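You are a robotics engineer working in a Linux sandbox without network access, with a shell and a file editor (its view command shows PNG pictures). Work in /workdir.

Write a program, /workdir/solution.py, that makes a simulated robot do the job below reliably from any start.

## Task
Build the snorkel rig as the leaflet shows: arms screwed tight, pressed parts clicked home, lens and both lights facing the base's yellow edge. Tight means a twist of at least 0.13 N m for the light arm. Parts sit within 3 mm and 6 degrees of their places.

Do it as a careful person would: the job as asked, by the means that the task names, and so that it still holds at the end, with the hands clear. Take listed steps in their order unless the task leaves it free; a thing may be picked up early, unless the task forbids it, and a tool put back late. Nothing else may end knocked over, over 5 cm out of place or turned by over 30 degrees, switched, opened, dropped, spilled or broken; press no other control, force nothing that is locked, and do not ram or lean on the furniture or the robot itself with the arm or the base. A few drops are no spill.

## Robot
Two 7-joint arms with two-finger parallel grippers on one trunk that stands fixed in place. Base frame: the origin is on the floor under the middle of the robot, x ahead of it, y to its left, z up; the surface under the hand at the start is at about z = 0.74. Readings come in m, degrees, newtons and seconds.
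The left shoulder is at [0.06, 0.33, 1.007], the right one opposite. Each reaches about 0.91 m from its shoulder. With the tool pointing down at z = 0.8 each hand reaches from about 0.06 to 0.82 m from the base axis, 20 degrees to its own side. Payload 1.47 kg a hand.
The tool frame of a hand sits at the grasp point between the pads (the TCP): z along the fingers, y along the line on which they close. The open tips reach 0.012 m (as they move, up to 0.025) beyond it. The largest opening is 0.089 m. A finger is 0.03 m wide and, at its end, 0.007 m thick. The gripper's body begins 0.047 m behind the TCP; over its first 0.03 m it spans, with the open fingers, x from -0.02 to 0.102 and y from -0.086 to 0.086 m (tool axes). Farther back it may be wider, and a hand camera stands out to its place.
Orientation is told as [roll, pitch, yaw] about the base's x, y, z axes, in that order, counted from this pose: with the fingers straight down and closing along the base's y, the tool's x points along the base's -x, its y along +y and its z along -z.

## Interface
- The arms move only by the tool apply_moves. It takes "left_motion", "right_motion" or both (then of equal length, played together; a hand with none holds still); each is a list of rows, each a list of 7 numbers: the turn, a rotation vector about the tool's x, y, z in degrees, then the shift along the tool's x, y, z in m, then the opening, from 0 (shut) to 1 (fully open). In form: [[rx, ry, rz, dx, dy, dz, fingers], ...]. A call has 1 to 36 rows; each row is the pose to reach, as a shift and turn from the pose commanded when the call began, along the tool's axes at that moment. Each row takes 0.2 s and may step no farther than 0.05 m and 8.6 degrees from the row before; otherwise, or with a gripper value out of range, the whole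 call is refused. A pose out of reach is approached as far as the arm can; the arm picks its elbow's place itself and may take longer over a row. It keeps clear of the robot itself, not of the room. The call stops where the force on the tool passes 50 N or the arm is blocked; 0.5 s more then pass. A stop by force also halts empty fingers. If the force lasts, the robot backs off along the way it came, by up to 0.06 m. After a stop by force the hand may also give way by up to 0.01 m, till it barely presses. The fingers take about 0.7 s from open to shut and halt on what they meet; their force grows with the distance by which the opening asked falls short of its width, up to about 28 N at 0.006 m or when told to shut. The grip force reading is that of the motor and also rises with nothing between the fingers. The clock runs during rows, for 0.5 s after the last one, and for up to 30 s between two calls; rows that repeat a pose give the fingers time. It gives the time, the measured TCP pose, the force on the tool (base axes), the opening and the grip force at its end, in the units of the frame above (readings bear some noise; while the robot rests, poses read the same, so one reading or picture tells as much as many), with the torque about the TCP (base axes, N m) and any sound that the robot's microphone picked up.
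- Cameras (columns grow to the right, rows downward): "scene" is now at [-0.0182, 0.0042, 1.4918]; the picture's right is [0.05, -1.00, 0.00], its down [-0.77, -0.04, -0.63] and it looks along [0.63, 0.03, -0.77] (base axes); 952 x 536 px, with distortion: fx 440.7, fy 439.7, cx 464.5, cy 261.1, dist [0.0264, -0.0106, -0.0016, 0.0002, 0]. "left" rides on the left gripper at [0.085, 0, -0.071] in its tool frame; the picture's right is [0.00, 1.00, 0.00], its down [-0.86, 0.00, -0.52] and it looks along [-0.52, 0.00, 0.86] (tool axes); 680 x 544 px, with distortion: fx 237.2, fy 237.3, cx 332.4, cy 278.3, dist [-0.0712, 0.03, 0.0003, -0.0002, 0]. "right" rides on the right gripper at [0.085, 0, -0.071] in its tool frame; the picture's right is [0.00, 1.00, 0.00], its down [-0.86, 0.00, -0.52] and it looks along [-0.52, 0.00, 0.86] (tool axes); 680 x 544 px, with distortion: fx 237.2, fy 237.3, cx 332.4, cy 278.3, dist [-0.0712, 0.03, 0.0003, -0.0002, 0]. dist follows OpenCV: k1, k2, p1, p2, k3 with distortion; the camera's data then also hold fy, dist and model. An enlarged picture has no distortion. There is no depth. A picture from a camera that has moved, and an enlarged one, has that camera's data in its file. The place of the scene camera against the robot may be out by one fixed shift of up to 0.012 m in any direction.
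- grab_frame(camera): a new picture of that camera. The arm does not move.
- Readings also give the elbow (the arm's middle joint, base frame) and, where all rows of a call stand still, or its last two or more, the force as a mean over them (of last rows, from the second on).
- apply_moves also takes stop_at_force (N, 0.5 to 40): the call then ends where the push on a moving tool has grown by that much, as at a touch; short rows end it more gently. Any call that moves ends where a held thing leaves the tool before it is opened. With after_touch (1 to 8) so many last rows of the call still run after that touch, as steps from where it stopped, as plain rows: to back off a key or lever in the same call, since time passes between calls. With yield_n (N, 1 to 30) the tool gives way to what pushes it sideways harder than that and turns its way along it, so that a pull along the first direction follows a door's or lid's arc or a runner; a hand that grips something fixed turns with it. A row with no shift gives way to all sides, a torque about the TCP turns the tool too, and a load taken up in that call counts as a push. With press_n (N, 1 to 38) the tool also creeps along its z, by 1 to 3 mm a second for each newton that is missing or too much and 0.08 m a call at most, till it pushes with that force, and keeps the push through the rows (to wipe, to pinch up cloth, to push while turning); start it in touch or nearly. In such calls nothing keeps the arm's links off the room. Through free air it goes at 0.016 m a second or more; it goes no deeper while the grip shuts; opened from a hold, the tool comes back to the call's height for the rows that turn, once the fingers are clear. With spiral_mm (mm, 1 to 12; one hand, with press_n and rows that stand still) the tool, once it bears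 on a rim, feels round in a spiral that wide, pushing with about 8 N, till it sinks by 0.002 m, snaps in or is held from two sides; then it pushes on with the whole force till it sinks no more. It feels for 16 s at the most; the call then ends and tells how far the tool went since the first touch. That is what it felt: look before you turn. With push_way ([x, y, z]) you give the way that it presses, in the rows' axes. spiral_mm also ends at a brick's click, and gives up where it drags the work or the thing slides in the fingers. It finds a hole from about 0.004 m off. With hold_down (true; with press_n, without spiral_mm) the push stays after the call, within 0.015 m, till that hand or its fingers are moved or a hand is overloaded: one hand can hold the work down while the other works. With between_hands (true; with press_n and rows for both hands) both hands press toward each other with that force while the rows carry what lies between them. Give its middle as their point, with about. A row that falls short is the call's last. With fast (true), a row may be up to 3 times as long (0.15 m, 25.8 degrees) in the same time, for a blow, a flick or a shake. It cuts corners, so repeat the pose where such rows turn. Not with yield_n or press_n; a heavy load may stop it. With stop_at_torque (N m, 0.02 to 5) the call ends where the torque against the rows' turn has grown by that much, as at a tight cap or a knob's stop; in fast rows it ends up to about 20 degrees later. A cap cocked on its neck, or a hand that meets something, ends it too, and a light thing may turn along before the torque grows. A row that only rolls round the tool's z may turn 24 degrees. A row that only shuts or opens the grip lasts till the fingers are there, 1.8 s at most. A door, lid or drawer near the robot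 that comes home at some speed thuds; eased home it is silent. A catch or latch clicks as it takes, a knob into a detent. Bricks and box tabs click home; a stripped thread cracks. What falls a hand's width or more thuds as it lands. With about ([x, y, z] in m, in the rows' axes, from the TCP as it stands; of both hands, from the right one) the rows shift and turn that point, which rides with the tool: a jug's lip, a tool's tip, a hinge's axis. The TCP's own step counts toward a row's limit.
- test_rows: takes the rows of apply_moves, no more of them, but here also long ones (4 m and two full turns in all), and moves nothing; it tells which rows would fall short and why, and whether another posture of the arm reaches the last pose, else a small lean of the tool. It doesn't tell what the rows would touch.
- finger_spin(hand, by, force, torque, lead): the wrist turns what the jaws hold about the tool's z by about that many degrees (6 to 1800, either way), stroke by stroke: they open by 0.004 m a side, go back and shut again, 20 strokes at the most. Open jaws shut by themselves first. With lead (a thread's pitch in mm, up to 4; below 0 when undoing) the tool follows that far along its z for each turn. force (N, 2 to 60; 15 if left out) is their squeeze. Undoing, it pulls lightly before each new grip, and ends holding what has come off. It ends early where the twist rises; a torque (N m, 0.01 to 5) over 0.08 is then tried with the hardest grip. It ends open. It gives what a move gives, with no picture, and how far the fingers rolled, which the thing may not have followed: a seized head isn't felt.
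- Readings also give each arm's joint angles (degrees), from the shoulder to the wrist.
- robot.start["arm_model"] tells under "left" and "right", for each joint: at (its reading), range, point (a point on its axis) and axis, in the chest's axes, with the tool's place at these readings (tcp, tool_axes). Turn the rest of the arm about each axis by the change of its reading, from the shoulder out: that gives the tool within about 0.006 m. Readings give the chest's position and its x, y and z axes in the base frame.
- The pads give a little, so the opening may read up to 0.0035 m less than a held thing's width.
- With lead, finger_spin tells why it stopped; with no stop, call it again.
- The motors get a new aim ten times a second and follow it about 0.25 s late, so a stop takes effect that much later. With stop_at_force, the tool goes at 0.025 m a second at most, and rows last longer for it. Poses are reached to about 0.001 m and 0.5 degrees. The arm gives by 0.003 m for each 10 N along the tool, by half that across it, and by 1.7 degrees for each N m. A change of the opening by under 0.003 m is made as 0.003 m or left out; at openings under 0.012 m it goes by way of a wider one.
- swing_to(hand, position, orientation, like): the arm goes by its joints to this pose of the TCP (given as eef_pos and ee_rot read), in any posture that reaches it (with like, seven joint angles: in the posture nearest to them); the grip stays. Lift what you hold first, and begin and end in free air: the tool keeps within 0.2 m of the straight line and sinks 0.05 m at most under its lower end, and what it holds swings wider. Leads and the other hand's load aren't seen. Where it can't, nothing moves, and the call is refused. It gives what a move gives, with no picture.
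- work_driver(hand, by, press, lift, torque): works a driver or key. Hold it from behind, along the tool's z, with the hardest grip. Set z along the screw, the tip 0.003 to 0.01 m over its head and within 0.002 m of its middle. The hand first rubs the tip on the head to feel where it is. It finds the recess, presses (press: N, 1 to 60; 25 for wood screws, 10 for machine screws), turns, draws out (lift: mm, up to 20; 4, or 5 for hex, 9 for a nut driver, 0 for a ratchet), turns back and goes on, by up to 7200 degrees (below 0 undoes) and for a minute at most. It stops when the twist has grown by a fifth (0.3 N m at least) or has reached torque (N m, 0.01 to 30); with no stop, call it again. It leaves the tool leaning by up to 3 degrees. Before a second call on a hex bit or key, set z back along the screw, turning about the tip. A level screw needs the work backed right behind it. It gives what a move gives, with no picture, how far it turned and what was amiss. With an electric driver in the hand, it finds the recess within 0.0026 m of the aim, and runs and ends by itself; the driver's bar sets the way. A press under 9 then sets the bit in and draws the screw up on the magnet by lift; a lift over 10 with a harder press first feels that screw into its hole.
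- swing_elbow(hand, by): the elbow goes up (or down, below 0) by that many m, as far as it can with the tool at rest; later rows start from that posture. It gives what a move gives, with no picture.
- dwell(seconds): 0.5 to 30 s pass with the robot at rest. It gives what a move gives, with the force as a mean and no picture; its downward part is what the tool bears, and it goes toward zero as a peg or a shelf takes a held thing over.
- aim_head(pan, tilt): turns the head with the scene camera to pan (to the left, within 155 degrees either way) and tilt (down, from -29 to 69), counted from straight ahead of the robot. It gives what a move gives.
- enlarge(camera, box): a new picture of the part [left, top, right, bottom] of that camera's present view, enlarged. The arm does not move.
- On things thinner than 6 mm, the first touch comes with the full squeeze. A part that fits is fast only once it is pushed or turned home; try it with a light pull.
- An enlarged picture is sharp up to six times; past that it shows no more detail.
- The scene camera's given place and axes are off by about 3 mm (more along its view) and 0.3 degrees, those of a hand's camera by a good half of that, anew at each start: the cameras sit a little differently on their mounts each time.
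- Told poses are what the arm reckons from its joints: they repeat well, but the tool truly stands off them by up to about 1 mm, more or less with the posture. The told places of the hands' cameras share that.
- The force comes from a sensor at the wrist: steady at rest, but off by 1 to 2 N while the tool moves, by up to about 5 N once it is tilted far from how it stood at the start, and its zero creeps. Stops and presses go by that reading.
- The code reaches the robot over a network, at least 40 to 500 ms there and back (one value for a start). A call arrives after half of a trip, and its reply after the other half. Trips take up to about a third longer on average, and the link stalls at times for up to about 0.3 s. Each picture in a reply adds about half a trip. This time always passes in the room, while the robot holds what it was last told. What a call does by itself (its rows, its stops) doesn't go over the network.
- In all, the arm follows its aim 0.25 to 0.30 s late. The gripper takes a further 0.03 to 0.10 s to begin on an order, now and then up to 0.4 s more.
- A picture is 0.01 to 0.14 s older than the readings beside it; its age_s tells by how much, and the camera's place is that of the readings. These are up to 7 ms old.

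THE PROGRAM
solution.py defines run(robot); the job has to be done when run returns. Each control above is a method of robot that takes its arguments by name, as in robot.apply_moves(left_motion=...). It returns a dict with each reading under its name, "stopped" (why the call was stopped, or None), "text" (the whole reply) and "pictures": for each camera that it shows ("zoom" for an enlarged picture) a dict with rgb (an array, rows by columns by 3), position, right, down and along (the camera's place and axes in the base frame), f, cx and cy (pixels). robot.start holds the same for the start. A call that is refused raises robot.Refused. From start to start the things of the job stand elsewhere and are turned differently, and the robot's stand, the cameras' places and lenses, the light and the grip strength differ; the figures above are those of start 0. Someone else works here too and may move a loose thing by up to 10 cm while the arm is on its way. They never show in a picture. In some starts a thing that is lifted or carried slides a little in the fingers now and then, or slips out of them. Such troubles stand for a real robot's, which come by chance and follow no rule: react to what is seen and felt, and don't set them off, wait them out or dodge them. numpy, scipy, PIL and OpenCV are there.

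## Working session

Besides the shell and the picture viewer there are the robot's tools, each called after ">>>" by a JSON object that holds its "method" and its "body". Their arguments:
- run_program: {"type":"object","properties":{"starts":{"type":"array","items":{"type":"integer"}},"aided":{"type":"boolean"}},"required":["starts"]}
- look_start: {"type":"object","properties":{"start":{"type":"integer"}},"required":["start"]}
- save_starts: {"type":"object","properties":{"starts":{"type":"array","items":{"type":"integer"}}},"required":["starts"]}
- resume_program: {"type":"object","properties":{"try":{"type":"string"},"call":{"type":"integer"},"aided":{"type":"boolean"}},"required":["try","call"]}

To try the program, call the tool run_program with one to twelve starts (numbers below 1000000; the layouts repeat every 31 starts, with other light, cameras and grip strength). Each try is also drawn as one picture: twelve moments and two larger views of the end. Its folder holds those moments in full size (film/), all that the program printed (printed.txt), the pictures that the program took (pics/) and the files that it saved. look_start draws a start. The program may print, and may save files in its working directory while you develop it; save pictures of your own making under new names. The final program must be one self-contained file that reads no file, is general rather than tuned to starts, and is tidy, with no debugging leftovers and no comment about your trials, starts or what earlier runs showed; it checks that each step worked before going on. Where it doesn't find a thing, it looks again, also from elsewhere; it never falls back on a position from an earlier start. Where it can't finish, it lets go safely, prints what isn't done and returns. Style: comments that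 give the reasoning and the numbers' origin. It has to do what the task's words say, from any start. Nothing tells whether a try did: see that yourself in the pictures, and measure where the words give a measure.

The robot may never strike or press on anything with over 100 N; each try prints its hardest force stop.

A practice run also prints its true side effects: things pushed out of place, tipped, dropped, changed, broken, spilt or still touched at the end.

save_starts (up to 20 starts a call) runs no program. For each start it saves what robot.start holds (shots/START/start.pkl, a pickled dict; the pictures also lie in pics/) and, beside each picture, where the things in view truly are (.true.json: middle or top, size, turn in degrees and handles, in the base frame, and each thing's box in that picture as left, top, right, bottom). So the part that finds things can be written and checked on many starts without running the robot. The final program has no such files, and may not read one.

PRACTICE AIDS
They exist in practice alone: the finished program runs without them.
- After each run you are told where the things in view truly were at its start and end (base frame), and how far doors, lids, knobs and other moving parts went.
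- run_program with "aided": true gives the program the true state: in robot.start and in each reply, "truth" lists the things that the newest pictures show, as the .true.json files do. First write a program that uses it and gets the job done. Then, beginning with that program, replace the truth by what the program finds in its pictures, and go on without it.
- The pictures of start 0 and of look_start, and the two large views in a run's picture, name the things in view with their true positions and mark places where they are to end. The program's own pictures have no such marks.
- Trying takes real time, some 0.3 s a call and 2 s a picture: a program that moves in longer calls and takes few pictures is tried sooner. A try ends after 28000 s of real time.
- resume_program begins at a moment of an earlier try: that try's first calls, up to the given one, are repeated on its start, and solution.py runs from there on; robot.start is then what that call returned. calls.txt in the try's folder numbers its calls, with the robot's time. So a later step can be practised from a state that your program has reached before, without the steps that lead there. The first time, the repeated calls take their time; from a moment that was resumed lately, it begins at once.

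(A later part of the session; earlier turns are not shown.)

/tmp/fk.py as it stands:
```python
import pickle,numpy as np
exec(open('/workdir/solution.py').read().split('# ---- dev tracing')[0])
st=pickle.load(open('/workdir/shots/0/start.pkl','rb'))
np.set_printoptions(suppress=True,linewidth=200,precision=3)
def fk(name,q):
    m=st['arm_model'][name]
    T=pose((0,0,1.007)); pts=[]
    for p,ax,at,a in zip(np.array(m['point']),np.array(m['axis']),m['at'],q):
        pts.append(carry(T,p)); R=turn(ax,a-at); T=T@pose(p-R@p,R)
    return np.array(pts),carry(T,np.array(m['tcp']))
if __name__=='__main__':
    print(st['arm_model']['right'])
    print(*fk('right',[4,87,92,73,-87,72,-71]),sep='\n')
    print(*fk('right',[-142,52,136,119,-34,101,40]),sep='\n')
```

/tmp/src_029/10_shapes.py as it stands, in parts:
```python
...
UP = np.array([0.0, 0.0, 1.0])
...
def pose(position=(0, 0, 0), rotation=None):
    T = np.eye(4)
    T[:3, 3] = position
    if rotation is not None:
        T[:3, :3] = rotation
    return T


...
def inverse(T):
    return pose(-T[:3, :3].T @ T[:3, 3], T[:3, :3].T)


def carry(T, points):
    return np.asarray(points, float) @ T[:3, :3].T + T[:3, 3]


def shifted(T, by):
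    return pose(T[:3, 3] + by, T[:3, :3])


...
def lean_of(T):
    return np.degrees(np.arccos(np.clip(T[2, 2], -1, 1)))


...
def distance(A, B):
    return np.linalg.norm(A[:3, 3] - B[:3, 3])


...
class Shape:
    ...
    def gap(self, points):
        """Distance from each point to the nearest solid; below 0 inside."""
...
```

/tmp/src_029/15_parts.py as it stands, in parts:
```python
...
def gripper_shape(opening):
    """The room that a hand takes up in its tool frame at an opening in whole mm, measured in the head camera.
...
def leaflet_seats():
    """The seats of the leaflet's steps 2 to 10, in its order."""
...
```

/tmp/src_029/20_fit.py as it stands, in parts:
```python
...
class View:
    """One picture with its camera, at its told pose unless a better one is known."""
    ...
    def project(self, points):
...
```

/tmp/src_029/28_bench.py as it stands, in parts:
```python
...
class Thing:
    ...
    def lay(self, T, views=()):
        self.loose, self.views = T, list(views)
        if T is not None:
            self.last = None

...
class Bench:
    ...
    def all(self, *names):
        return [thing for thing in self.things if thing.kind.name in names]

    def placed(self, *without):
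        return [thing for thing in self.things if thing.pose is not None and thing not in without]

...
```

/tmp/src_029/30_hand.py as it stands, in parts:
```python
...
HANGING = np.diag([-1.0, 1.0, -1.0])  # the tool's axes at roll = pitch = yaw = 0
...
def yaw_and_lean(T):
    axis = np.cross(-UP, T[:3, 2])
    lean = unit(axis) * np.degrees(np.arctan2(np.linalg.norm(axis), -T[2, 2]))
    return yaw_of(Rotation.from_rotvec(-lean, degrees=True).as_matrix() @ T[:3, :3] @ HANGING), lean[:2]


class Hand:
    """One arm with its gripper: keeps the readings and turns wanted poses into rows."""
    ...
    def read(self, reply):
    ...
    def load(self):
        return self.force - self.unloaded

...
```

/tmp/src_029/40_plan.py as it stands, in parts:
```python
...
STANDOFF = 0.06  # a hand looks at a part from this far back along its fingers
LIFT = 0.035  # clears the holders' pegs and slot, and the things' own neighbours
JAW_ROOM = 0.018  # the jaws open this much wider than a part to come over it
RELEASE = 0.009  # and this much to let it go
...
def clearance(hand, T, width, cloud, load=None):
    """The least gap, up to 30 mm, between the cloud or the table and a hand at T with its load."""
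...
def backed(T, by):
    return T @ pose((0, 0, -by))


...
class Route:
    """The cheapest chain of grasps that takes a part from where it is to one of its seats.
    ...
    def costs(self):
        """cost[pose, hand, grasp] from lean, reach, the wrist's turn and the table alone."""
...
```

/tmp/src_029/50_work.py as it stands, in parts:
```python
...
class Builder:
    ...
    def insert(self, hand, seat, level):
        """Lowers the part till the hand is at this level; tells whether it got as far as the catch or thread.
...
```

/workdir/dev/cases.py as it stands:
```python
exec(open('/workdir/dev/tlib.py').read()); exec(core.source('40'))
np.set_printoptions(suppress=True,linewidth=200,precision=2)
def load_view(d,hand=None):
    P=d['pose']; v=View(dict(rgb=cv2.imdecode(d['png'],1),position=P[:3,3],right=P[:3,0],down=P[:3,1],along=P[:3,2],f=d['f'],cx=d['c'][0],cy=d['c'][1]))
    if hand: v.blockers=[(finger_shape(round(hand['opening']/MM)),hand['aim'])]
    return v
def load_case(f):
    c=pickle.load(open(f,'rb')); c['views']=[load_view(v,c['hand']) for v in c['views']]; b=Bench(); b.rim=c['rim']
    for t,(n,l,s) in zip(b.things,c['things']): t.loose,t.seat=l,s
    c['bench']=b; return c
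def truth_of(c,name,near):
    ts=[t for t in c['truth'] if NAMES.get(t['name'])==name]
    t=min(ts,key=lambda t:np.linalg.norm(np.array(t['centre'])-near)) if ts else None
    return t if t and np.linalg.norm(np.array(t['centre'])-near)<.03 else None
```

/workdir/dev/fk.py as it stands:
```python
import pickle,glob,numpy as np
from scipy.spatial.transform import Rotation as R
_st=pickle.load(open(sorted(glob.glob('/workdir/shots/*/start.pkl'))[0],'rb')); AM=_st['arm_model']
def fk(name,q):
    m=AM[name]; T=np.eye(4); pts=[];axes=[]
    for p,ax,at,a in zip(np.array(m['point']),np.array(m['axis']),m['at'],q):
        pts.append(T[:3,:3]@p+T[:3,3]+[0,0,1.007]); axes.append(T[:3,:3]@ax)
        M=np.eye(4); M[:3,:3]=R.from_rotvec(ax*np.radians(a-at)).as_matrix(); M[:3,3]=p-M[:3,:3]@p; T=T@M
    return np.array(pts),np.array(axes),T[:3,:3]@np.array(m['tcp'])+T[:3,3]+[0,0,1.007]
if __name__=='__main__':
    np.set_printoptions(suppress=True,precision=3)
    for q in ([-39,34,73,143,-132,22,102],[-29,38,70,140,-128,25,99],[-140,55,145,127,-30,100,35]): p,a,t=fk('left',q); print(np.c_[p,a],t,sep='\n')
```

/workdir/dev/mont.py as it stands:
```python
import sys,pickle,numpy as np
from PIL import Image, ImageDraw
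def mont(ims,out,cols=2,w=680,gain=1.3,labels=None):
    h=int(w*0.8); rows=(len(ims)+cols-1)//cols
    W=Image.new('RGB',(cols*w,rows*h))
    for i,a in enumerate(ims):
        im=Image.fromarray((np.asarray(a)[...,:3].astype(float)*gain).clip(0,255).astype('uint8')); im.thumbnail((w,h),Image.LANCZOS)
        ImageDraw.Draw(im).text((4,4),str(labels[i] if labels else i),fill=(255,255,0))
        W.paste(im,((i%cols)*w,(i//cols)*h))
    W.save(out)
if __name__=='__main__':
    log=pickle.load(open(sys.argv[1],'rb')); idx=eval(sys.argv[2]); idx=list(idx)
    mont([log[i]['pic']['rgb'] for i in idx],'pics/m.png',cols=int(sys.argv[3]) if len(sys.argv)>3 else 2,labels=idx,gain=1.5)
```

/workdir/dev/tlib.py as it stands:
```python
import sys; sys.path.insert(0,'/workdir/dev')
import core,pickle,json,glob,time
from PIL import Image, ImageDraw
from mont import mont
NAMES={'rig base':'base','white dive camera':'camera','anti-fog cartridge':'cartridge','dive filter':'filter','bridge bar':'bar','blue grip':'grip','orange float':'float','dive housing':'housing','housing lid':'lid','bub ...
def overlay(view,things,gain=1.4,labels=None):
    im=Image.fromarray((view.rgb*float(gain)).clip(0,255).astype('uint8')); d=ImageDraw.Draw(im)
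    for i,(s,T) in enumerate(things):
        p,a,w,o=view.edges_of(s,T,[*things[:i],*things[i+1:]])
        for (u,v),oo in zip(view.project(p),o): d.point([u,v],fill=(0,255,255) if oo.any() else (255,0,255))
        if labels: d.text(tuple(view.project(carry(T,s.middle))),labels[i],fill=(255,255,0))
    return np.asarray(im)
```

```bash
cd /workdir && python3 dev/ov.py 029_start79 1,112,113 3; cat dev/t_route.py; cat dev/ov.py
```

```text
exec(open('/workdir/dev/cases.py').read())
class Fake:
    def __init__(s,d): s.start=d
r=Fake(pickle.load(open('shots/0/start.pkl','rb'))); hands=[Hand(r,'left'),Hand(r,'right')]
_ch=Route.chain
def ch(s,*a): s.links=_ch(s,*a); return s.links
Route.chain=ch
b=load_case(f'runs/{sys.argv[1]}/cases/001_survey.pkl')['bench']; done=set(); rng=np.random.default_rng(int(sys.argv[2])); only=sys.argv[3:]
for seat in leaflet_seats():
    th=[t for t in b.all(seat.kind.name) if t.seat is None][0]; k=th.kind; th.loose=None
    if k.name not in done and (not only or k.name in only):
        done.add(k.name); spots=b.free_spots(count=12)
        for R0 in k.usual[:3]+k.fallen:
            out=[]
            for spot in (spots[0],spots[-1]):
                th.lay(k.lying(turn(UP,rng.uniform(0,360))@R0,*spot)); t0=time.time(); R=Route(b,hands,th,seat)
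                out.append(f'{time.time()-t0:4.1f}s '+(' '.join(f"{hands[h].name[0]}{lean_of(R.poses[p]@R.tools[g]@pose(rotation=HANGING)):.0f}"+(f'd{1e3*R.firmness[g]:.0f}w{R.widths[g]*1e3:.0f}' if i%2==0 else '|') for i,(p,h,g) in enumerate(R.links)) if R.found else 'NONE'))
            print(f'{k.name:9s}',(-R0[2]).round(1),' ;; '.join(out),flush=True)
    th.loose=None; th.seat=seat.place; seat.thing=th
import sys,glob; sys.path.insert(0,'/workdir/dev')
from mont import *
run=sys.argv[1]; idx=list(eval(sys.argv[2])) if ',' in sys.argv[2] or 'range' in sys.argv[2] else [int(sys.argv[2])]
fs=[glob.glob(f'runs/{run}/ov/{i:03d}_*')[0] for i in idx]
cols=int(sys.argv[3]) if len(sys.argv)>3 else 2
mont([Image.open(f) for f in fs],'pics/m.png',cols=cols,w=min(680,1500//cols) if cols>1 else 1400,gain=1.0,labels=['']*len(fs))
```

View /workdir/pics/m.png

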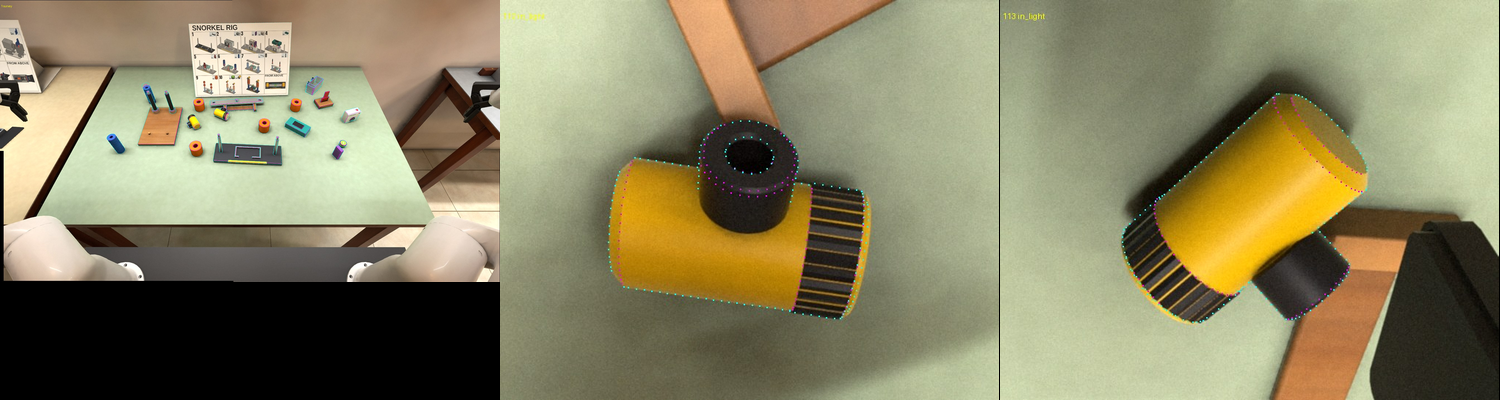

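```bash
cd /workdir && cat dev/cases.py; cat > dev/t_why.py <<'EOF'
# why no route: t_why.py RUN CASE KIND SEATINDEX
exec(open('/workdir/dev/cases.py').read())
import collections
class Fake:
    def __init__(s,d): s.start=d
r=Fake(pickle.load(open('shots/0/start.pkl','rb'))); hands=[Hand(r,'left'),Hand(r,'right')]
_ch=Route.chain
def ch(s,*a): s.links=_ch(s,*a); return s.links
Route.chain=ch
def setup(run,n,si):
    c=load_case(glob.glob(f'runs/{run}/cases/{n:03d}_*')[0]); b=c['bench']; seats=leaflet_seats()
    for s in seats:
        for t in b.things:
            if t.seat is not None and t.kind is s.kind and distance(t.seat,s.place)<.01: s.thing=t
    seat=seats[si]
    if 'index' in c and c['tag'].startswith('in_'): b.things[c['index']].lay(c['T'])
    return c,b,seat
def show(R):
    return ' '.join(f"{hands[h].name[0]}{lean_of(R.poses[p]@R.tools[g]@pose(rotation=HANGING)):.0f}({R.cost[p,h,g]:.1f})"+(f'd{1e3*R.firmness[g]:.0f}w{R.widths[g]*1e3:.0f}' if i%2==0 else '|') for i,(p,h,g) in enumerate(R.links)) if R.found else 'NONE'
def why(b,th,seat):
    t0=time.time(); R=Route(b,hands,th,seat); print(th.kind.name,(th.pose[:3,3]*1e3).round(1),f'{time.time()-t0:.1f}s',show(R))
    c0=R.costs()[:R.first_seat]; print(' finite by reach',np.isfinite(c0).sum((0,2)))
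    rows=[]
    for p,h,g in zip(*np.nonzero(np.isfinite(c0))):
        hand,part,w=hands[h],R.poses[p],R.widths[g]; T=part@R.tools[g]
        own=clearance(hand,T,w+RELEASE,carry(part,R.kind.cloud))
        gaps=[clearance(hand,T2,o,R.cloud) for T2,o in [(backed(T,by),w+JAW_ROOM) for by in (0,.025,STANDOFF)]+[(shifted(T,LIFT*UP),w)]]
        y,l=yaw_and_lean(T); rows.append((min(own+.7e-3,*gaps),h,round(w*1e3),round(R.firmness[g]*1e3),round(y),l.round(),round(own*1e3,1),(np.array(gaps)*1e3).round(1),c0[p,h,g].round(1)))
    for row in sorted(rows,key=lambda r:-r[0])[:12]: print('  ',*row[1:])
    return R
if __name__=='__main__':
    c,b,seat=setup(sys.argv[1],int(sys.argv[2]),int(sys.argv[3]))
    for th in b.all(seat.kind.name):
        if th.loose is not None: R=why(b,th,seat)
EOF
python3 dev/t_why.py 029_start79 113 16; python3 dev/t_why.py 029_start69 99 13
```

```text
exec(open('/workdir/dev/tlib.py').read()); exec(core.source('40'))
np.set_printoptions(suppress=True,linewidth=200,precision=2)
def load_view(d,hand=None):
    P=d['pose']; v=View(dict(rgb=cv2.imdecode(d['png'],1),position=P[:3,3],right=P[:3,0],down=P[:3,1],along=P[:3,2],f=d['f'],cx=d['c'][0],cy=d['c'][1]))
    if hand: v.blockers=[(finger_shape(round(hand['opening']/MM)),hand['aim'])]
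    return v
def load_case(f):
    c=pickle.load(open(f,'rb')); c['views']=[load_view(v,c['hand']) for v in c['views']]; b=Bench(); b.rim=c['rim']
    for t,(n,l,s) in zip(b.things,c['things']): t.loose,t.seat=l,s
    c['bench']=b; return c
def truth_of(c,name,near):
    ts=[t for t in c['truth'] if NAMES.get(t['name'])==name]
    t=min(ts,key=lambda t:np.linalg.norm(np.array(t['centre'])-near)) if ts else None
    return t if t and np.linalg.norm(np.array(t['centre'])-near)<.03 else None
light [699.4  90.3 770.2] 1.8s NONE
 finite by reach [27 20]
   0 62 6 151 [4. 6.] 4.5 [-23.3  -5.8  19.8   1.8] 2.5
   0 62 8 151 [4. 6.] 4.5 [-25.3  -8.   17.6  -0.4] 1.9
   0 62 12 151 [4. 6.] 4.5 [-27.2 -10.1  15.4  -2.6] 1.7
   0 62 16 151 [4. 6.] 4.5 [-30.  -13.3  12.1  -5.9] 1.4
   0 62 6 151 [-1. -3.] 4.5 [-32.9 -13.4  15.3  -5.3] 1.6
   0 62 22 151 [4. 6.] 4.5 [-33.5 -17.5   7.7 -10.3] 1.3
   0 62 8 151 [-1. -3.] 4.5 [-35.  -15.8  12.8  -7.7] 1.1
   0 62 12 151 [-1. -3.] 4.5 [-37.1 -18.2  10.3 -10.1] 0.8
   0 62 16 151 [-1. -3.] 4.5 [-40.  -21.8   6.5 -13.8] 0.6
   0 62 6 150 [-26. -46.] 4.5 [-41.  -30.4 -10.9 -38.5] 2.9
   0 62 8 150 [-26. -46.] 4.5 [-43.1 -31.4 -13.  -39.7] 2.4
   0 62 22 151 [-1. -3.] 4.5 [-43.6 -26.5   1.6 -18.6] 0.5
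float [937.9 336.9 740. ] 1.0s NONE
 finite by reach [40  0]
   0 46 12 165 [-13. -48.] 4.5 [-29.1 -29.6 -14.4 -27.3] 3.2
   0 46 12 165 [-13. -48.] 4.5 [-29.1 -29.6 -14.4 -27.3] 3.2
   0 46 12 165 [-13. -48.] 4.5 [-29.1 -29.6 -14.4 -27.3] 3.2
   0 46 12 165 [-13. -48.] 4.5 [-29.1 -29.6 -14.4 -27.3] 3.2
   0 46 8 165 [-13. -48.] 4.5 [-29.9 -28.7 -12.7 -26.6] 3.4
   0 46 8 165 [-13. -48.] 4.5 [-29.9 -28.7 -12.7 -26.6] 3.4
   0 46 8 165 [-13. -48.] 4.5 [-29.9 -28.7 -12.7 -26.6] 3.4
   0 46 8 165 [-13. -48.] 4.5 [-29.9 -28.7 -12.7 -26.6] 3.4
   0 46 6 165 [-13. -48.] 4.5 [-30.3 -27.8 -10.9 -25.6] 3.9
   0 46 6 165 [-13. -48.] 4.5 [-30.3 -27.8 -10.9 -25.6] 3.9
   0 46 6 165 [-13. -48.] 4.5 [-30.3 -27.8 -10.9 -25.6] 3.9
   0 46 6 165 [-13. -48.] 4.5 [-30.3 -27.8 -10.9 -25.6] 3.9
```

```bash
cd /workdir && cat >> dev/t_why.py <<'EOF'
def culprit(b,th,hand,T,w):
    out=[]
    for t in b.placed(th):
        g=clearance(hand,T,w,carry(t.pose,t.kind.cloud))
        if g<.003:
            loc=carry(inverse(T),carry(t.pose,t.kind.cloud)); gg=gripper_shape(round(w*1e3)).gap(loc); out.append((t.kind.name,round(g*1e3),'hand' if gg.min()<g+1e-6 else 'forearm',(loc[gg.argmin()]*1e3).round() if gg.min()<g+1e-6 else ''))
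    return out
if __name__=='__main__':
    print({t.kind.name:(t.middle*1e3).round().tolist() for t in b.placed() if t.seat is None})
    c0=R.costs()[:R.first_seat]; seen=set()
    for p,h,g in zip(*np.nonzero(np.isfinite(c0))):
        T=R.poses[p]@R.tools[g]; y,l=yaw_and_lean(T); key=(h,round(y),*l.round(),round(R.widths[g]*1e3))
        if key not in seen: seen.add(key); print(key,culprit(b,th if th.loose is not None else [t for t in b.all(seat.kind.name) if t.loose is not None][-1],hands[h],T,R.widths[g]+JAW_ROOM))
EOF
python3 dev/t_why.py 029_start79 113 16 | tail -n +15; python3 dev/t_why.py 029_start69 99 13 | tail -n +15
```

```text
{'base': [485.0, -7.0, 797.0], 'leaflet': [921.0, 22.0, 849.0], 'light': [683.0, 100.0, 758.0], 'board': [622.0, 344.0, 746.0], 'stand': [756.0, -343.0, 748.0], 'rest': [728.0, 26.0, 747.0]}
(np.int64(0), 151, np.float64(4.0), np.float64(6.0), 62) [('light', -23, 'forearm', '')]
(np.int64(0), 151, np.float64(-1.0), np.float64(-3.0), 62) [('light', -33, 'forearm', ''), ('arm', 1, 'forearm', '')]
(np.int64(0), 151, np.float64(-6.0), np.float64(-12.0), 62) [('float', -8, 'forearm', ''), ('light', -49, 'forearm', ''), ('arm', -15, 'forearm', '')]
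(np.int64(0), 151, np.float64(-11.0), np.float64(-20.0), 62) [('float', -24, 'forearm', ''), ('light', -67, 'forearm', ''), ('arm', -32, 'forearm', '')]
(np.int64(0), 150, np.float64(-16.0), np.float64(-29.0), 62) [('float', -34, 'forearm', ''), ('light', -72, 'forearm', ''), ('arm', -41, 'forearm', '')]
(np.int64(0), 150, np.float64(-21.0), np.float64(-38.0), 62) [('float', -41, 'forearm', ''), ('float', 0, 'forearm', ''), ('light', -60, 'forearm', ''), ('arm', -41, 'forearm', '')]
(np.int64(0), 150, np.float64(-26.0), np.float64(-46.0), 62) [('float', -41, 'forearm', ''), ('float', -11, 'forearm', ''), ('light', -36, 'forearm', ''), ('arm', -28, 'forearm', '')]
(np.int64(1), -30, np.float64(-16.0), np.float64(-29.0), 62) [('float', -49, 'forearm', ''), ('float', -7, 'forearm', ''), ('light', -75, 'forearm', ''), ('arm', -58, 'forearm', '')]
(np.int64(1), -29, np.float64(-11.0), np.float64(-20.0), 62) [('float', -27, 'forearm', ''), ('light', -74, 'forearm', ''), ('arm', -39, 'forearm', '')]
(np.int64(1), 151, np.float64(-11.0), np.float64(-20.0), 62) [('float', -27, 'forearm', ''), ('light', -74, 'forearm', ''), ('arm', -39, 'forearm', '')]
(np.int64(1), 150, np.float64(-16.0), np.float64(-29.0), 62) [('float', -49, 'forearm', ''), ('float', -7, 'forearm', ''), ('light', -75, 'forearm', ''), ('arm', -58, 'forearm', '')]
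(np.int64(1), 150, np.float64(-21.0), np.float64(-38.0), 62) [('float', -58, 'forearm', ''), ('float', -25, 'forearm', ''), ('light', -74, 'forearm', ''), ('arm', -56, 'forearm', '')]
(np.int64(1), 150, np.float64(-26.0), np.float64(-46.0), 62) [('float', -51, 'forearm', ''), ('float', -30, 'forearm', ''), ('light', -54, 'forearm', ''), ('arm', -37, 'forearm', '')]
{'base': [614.0, 157.0, 797.0], 'leaflet': [911.0, 49.0, 848.0], 'float': [938.0, 337.0, 761.0], 'level': [743.0, -439.0, 748.0], 'light': [665.0, 387.0, 768.0], 'board': [671.0, 388.0, 746.0], 'stand': [579.0, -310.0, 748.0]}
(np.int64(0), -180, np.float64(-0.0), np.float64(-50.0), 46) [('base', -7, 'forearm', ''), ('leaflet', -9, 'hand', array([ -3.,  73., -85.])), ('float', -59, 'forearm', ''), ('float', -74, 'forearm', ''), ('grip', 3, 'forearm', ''), ('arm', -62, 'forearm', ''), ('bar', -3, 'forearm', '')]
(np.int64(0), -165, np.float64(13.0), np.float64(-48.0), 46) [('base', -37, 'forearm', ''), ('leaflet', -12, 'hand', array([-44.,  43., -92.])), ('float', -75, 'forearm', ''), ('float', -65, 'forearm', ''), ('grip', -24, 'forearm', ''), ('arm', -63, 'forearm', ''), ('bar', -33, 'forearm', '')]
(np.int64(0), 165, np.float64(-13.0), np.float64(-48.0), 46) [('float', -20, 'forearm', ''), ('float', -30, 'forearm', ''), ('arm', -15, 'forearm', '')]
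```

```bash
cd /workdir && cat > /tmp/armov.py <<'EOF'
exec(open('/tmp/fk.py').read().split("if __name__")[0])
import sys; sys.path.insert(0,'/workdir/dev')
from mont import *
from PIL import ImageDraw
ims=[]
for s in map(int,sys.argv[1:]):
    st=pickle.load(open(f'/workdir/shots/{s}/start.pkl','rb')); v=View(st['pictures']['scene'])
    im=Image.fromarray((st['pictures']['scene']['rgb']*1.3).clip(0,255).astype('uint8')); d=ImageDraw.Draw(im)
    for name in('left','right'):
        m=st['arm_model'][name]; P=np.array(m['point'])+(0,0,1.007); A=np.array(m['axis'])
        W=P[4]
        def dot(p,c,r=2):
            u,w=v.project(np.array([p]))[0]; d.ellipse([u-r,w-r,u+r,w+r],fill=c)
        for t in np.arange(0,.35,.05): dot(W-A[4]*t,(255,0,0))
        for t in np.arange(.025,.13,.025): dot(W+A[5]*t,(0,0,255)); dot(W-A[5]*t,(0,160,0))
        up=np.cross(A[4],A[5])
        for t in (-.05,-.025,.025,.05): dot(W+up*t,(255,0,255))
        dot(P[6],(0,0,0),3)
        print(s,name,np.round(m['at']),W.round(3),A[5].round(2),'side',np.sign(A[5]@np.cross(A[4],A[6])))
    ims.append(im.crop((0,0,952,330)))
mont(ims,'pics/m.png',cols=1,w=1300,gain=1.0,labels=['']*len(ims))
EOF
python3 /tmp/armov.py 0 3 15
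```

```text
0 left [  60.  -33.  -33.  121.  -17.   88. -148.] [0.328 0.286 1.339] [0.53 0.85 0.  ] side 1.0
0 right [  53.   -9.  -24.  122.   -4.   67. -150.] [ 0.377 -0.173  1.241] [-0.51  0.86 -0.  ] side 1.0
3 left [  67.  -55.  -46.  127.  -36.   96. -149.] [0.319 0.411 1.302] [ 0.52  0.85 -0.  ] side 1.0
3 right [  24.    2.   12.  105.   -1.   73. -144.] [ 0.399 -0.091  1.272] [-0.58  0.81  0.  ] side 1.0
15 left [  40.  -20.   -5.  119.   -2.   81. -145.] [0.31  0.166 1.322] [0.58 0.81 0.  ] side 1.0
15 right [  65.  -39.  -25.  118.  -15.   98. -137.] [ 0.274 -0.263  1.386] [-0.68  0.73  0.  ] side 1.0
```

View /workdir/pics/m.png

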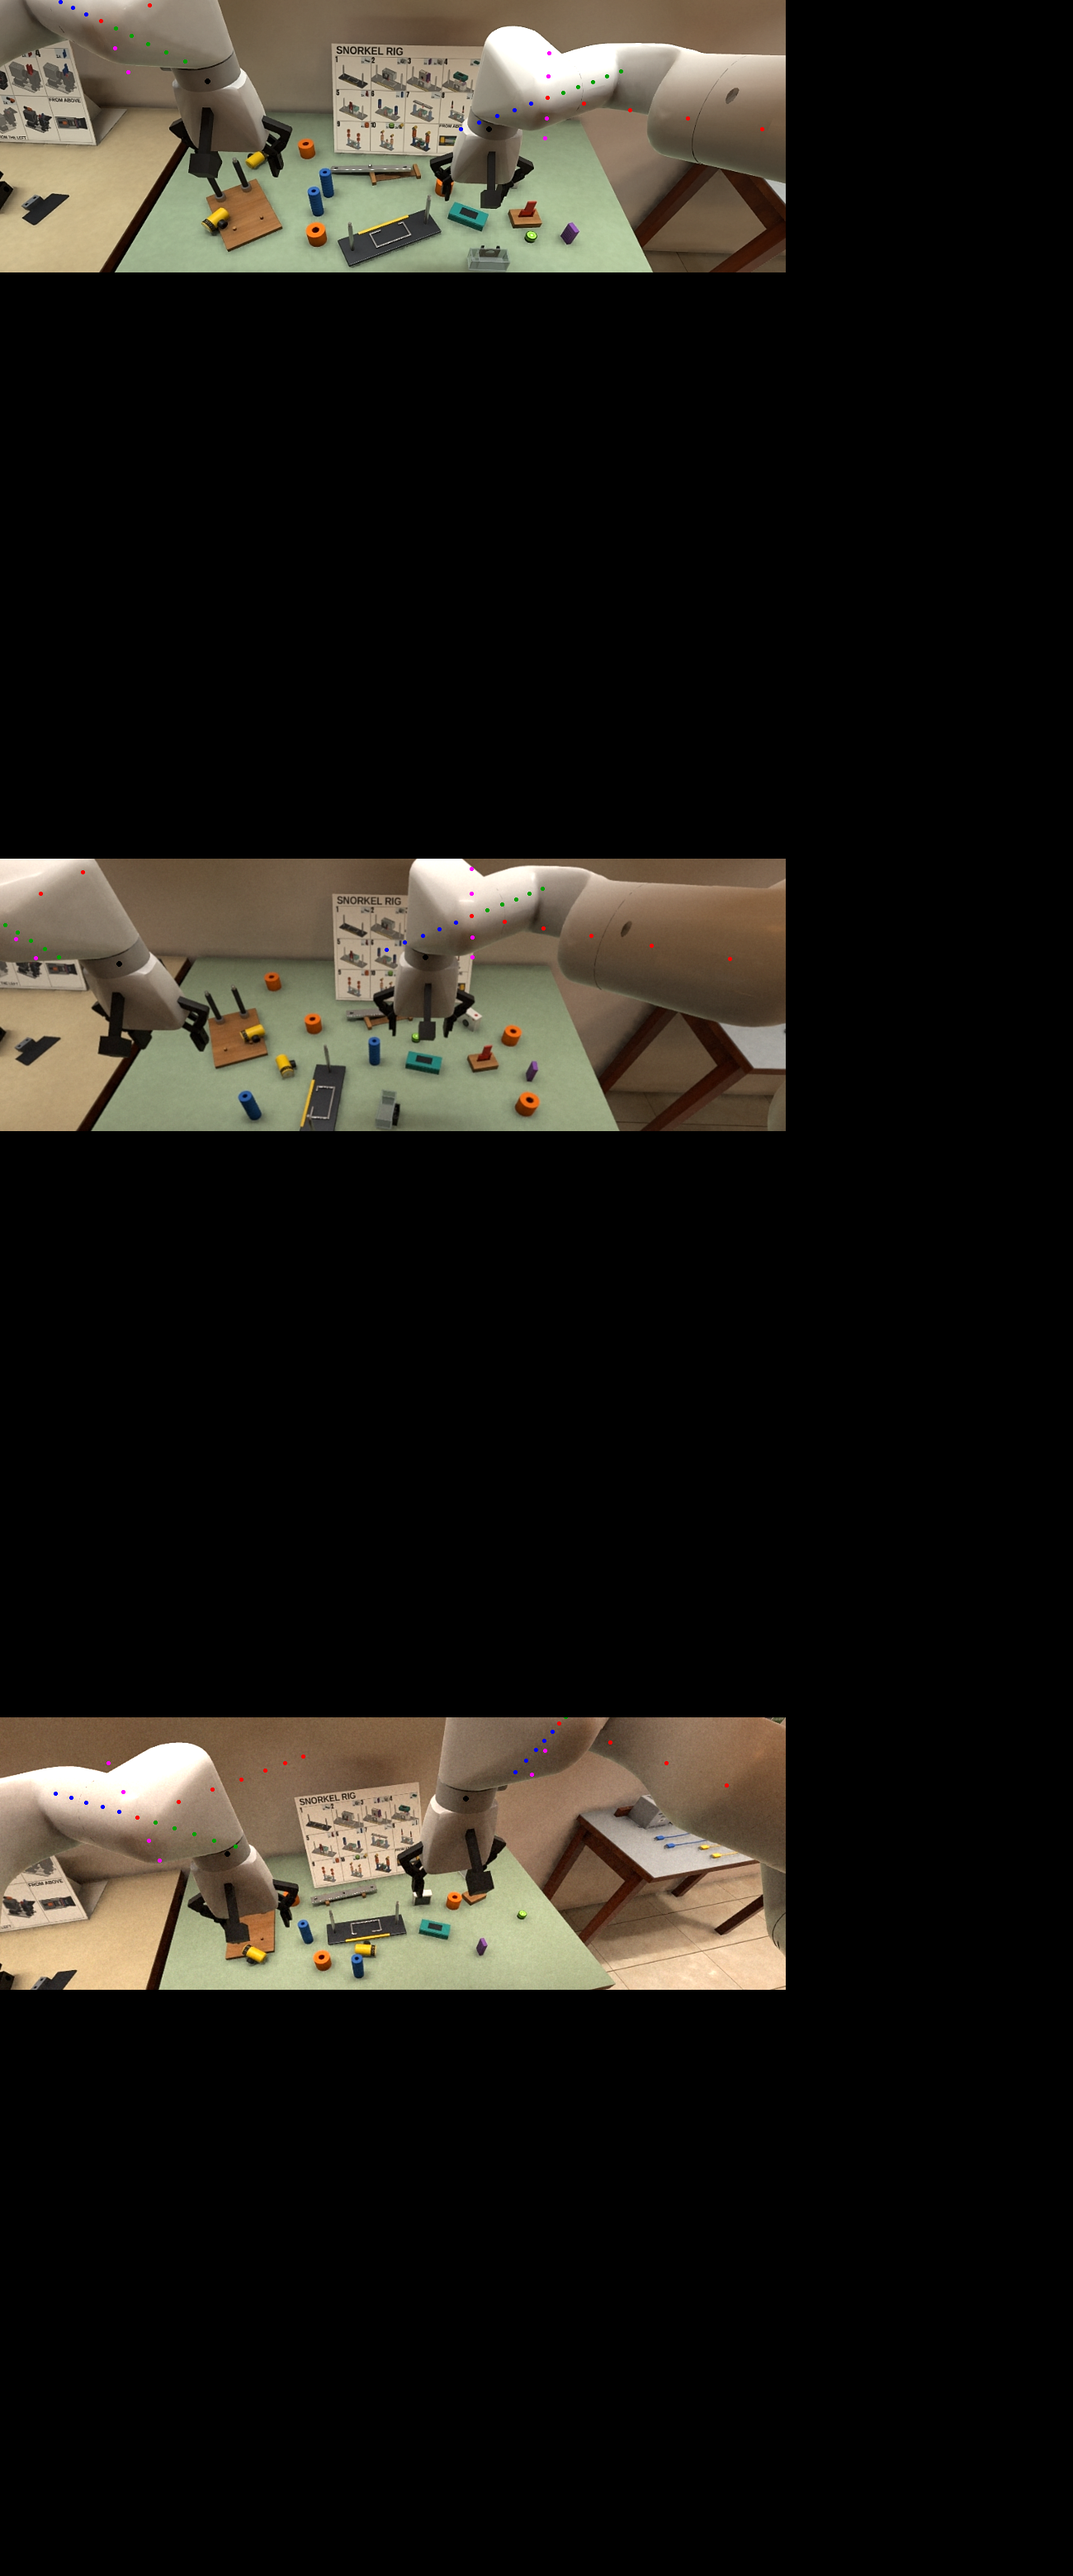

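```bash
cd /workdir && W=175 dev/lg 029_start77 | awk -Fc '$1>=235 && $1<=480' | grep -v "NEAR\|swing\|HEADING\|=====" | cut -c1-175 | head -64; python3 dev/ov.py 029_start77 29,33,34,35,37,38 3
```

```text
237c125 route filter 2.4s r0(1.0)d8w5 r0(1.0)d8w5
245c128 go r [636 -494 890]y109l[0 0] 8s 
245c129 inspect filter r [634.8 -495.9 745.6]y107.6l0.2 d[-1.8 -1.9 -0.4]r[0 -0.1 -1.2] 0.98 n1 err[-0.3 -2 -0.4]y-0t0/0 #27
249c132 inspect filter r d[0 0 -0.1]r[-0.1 0 -0.3] 0.96 n2 err[-0.3 -2 -0.5]y-1t0/0 #28
262c137 go r [515 -88 914]y-93l[0 0] 7s 
262c140 SLID hold filter w4.8 d[-0.8 0.3 5.3]r[0.3 -0.2 -0.9] [0.81 0.88] err[-0.1 -0.6 -0.9]y1t1/1 #29
262c140 rig d[-0.6 0 -0.1]r[0 -0.3 0.1] met0.72/7 err[-0.2 -0.4 -0.8]y-1t0/0 #30
262c140 mouth housing d[0 0.7 -0.2]r[0.1 0.1 0.5] met0.63 #31
262c140 ROUTE filter held 4.3s r0(2.5)d3w5 r0(0.9)d8w5 r0(1.0)d8w5
273c142 go r [360 -159 854]y-151l[0 0] 11s 
273c143 hold filter w4.8 d[-0.2 0.2 0.3]r[0.2 0 0 ] [0.81 0.82] err[0.9 -0.1 -0.3]y1t1/0 #32
281c149 inspect filter r d[5.4 0 -24 ]r[-8.3 11.9 -1.2] 0.69 n1 err[-11.6 30 8 ]t90/14 #33
281c149 route filter 3.3s r14(1.0)d8w5 r0(1.0)d8w5
287c151 go r [388 -144 857]y-151l[-8 12] 6s 
287c152 LOW inspect filter r [372.2 -153.4 757.8]y-148.6l90.0 d[23.5 -23.1 7.8]r[24.2 79.3 -75.9] 0.56 n2 err[11.9 6.9 15.8]t90/90 #34
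287c152 ROUTE filter 4.4s r40(1.6)d16w5 r50(1.7)d16w5 r0(0.9)d8w5 r0(1.0)d8w5
298c154 go r [425 -248 824]y119l[35 19] 11s 
298c155 LOW inspect filter r [383.2 -169.1 749.9]y131.0l82.1 d[0.4 -19.1 -3.3]r[-6 -6.8 -18.6] 0.42 n1 err[12.3 -12.2 12.5]t90/82 #35
298c155 TROUBLE the filter isn't where it was
308c161 SEEK far 1s filter:0.68 [353.9 -155.7 753.8]y-147.9l99.0 err[-4.8 6.1 6.5]t90/99 #36
308c161 STUDY filter
322c164 go l [351 -149 849]y121l[0 0] 13s 
322c165 inspect filter l [360 -160.8 743.1]y-150.9l90.2 d[4.4 -6.6 -5.5]r[-10.4 0.2 -3.3] 0.91 n1 err[-0.4 -0.5 1 ]t90/90 #37
334c170 go r [360 -153 843]y-66l[0 0] 13s 
334c171 inspect filter r [359.9 -160.6 742.7]y-150.8l91.1 d[-0.1 0.2 -1 ]r[0.8 0.5 0.1] 0.89 n2 err[-0.5 -0.3 0 ]t90/91 #38
334c171 ROUTE filter 0.3s NONE
334c171 TROUBLE no grasp takes the filter home
340c173 STUDY filter
349c176 go l [355 -155 842]y121l[0 0] 8s 
349c177 inspect filter l [361 -160.3 743.4]y-150.8l90.4 d[1.1 0.3 1.1]r[-0.5 -0.4 0 ] 0.92 n1 err[0.6 0 1.2]t90/90 #39
360c181 go r [361 -152 843]y-66l[0 0] 11s 
360c182 inspect filter r [360.7 -159.9 742.3]y-150.7l90.2 d[-0.3 0.4 -1 ]r[-0.3 0 0.1] 0.76 n2 err[0.3 0.4 0.2]t90/90 #40
360c182 ROUTE filter 0.3s NONE
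360c182 TROUBLE no grasp takes the filter home
366c184 STUDY filter
372c186 go l [356 -154 842]y121l[0 0] 7s 
372c187 inspect filter l [363 -160.6 743.6]y-150.3l90.2 d[2.5 -0.5 1.2]r[0.1 -0.2 0.4] 0.95 n1 err[2.8 -0.1 1.4]t90/90 #41
384c190 go r [363 -152 843]y-66l[0 0] 11s 
384c191 inspect filter r [362.3 -159.8 741.2]y-150.2l89.7 d[-0.7 0.8 -2 ]r[-0.4 -0.3 0.1] 0.7 n2 err[2.1 0.7 -0.6]t90/90 #42
384c191 ROUTE filter 0.3s NONE
384c191 TROUBLE no grasp takes the filter home
389c193 STUDY filter
396c196 go l [358 -154 841]y122l[0 0] 7s 
396c197 inspect filter l [361.2 -161.6 743 ]y-150.5l90.0 d[-1.2 -1.9 1.6]r[0.2 0.2 -0.3] 0.96 n1 err[0.9 -1.2 1 ]t90/90 #43
408c201 go r [361 -154 843]y-66l[0 0] 11s 
408c202 inspect filter r [360.6 -161.1 741.6]y-150.4l90.5 d[-0.5 0.5 -1.7]r[0.4 0.3 0 ] 0.85 n2 err[0.4 -0.7 -0.7]t90/91 #44
408c202 ROUTE filter 0.3s NONE
408c202 TROUBLE no grasp takes the filter home
413c204 STUDY filter
420c207 go l [356 -156 841]y121l[0 0] 7s 
420c208 inspect filter l [360.5 -160.3 743.5]y-150.2l90.2 d[0 0.9 2.1]r[-0.3 -0.2 0.3] 0.95 n1 err[0.4 0.2 1.4]t90/90 #45
432c212 go r [360 -152 843]y-66l[0 0] 11s 
432c213 inspect filter r [360.3 -160.2 743.1]y-150.3l91.1 d[-0.2 0.1 -0.9]r[0.9 0.4 -0.1] 0.82 n2 err[0.2 0.3 0.4]t90/91 #46
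432c213 ROUTE filter 0.3s NONE
432c213 TROUBLE no grasp takes the filter home
437c215 STUDY filter
443c217 go l [356 -154 842]y121l[0 0] 6s 
443c218 inspect filter l [358.6 -160.9 743.7]y-150.6l90.4 d[-1.9 -0.9 1 ]r[-0.8 -0.2 -0.4] 0.93 n1 err[-1.7 -0.6 1.5]t90/90 #47
454c221 go r [358 -153 844]y-66l[0 0] 10s 
454c222 inspect filter r [359.2 -160.2 743 ]y-150.6l90.4 d[0.7 0.8 -0.7]r[0 0 0.1] 0.89 n2 err[-1.1 0.2 0.8]t90/90 #48
454c222 ROUTE filter 5.4s r50(6.1)d3w21 r40(4.0)d3w21 r0(1.0)d8w5 r0(1.0)d8w5
463c225 go r [413 -255 807]y-61l[44 25] 10s 
463c226 inspect filter r [359.3 -160.2 743 ]y29.4l90.3 d[0 0 0]r[-0.1 0 -0.1] 0.84 n3 err[-1 0.2 0.8]t90/90 #49
467c229 inspect filter r d[0.8 -0.1 -1.3]r[0.5 0.3 0 ] 0.9 n3 err[-0.2 0.1 -0.5]t90/91 #50
```

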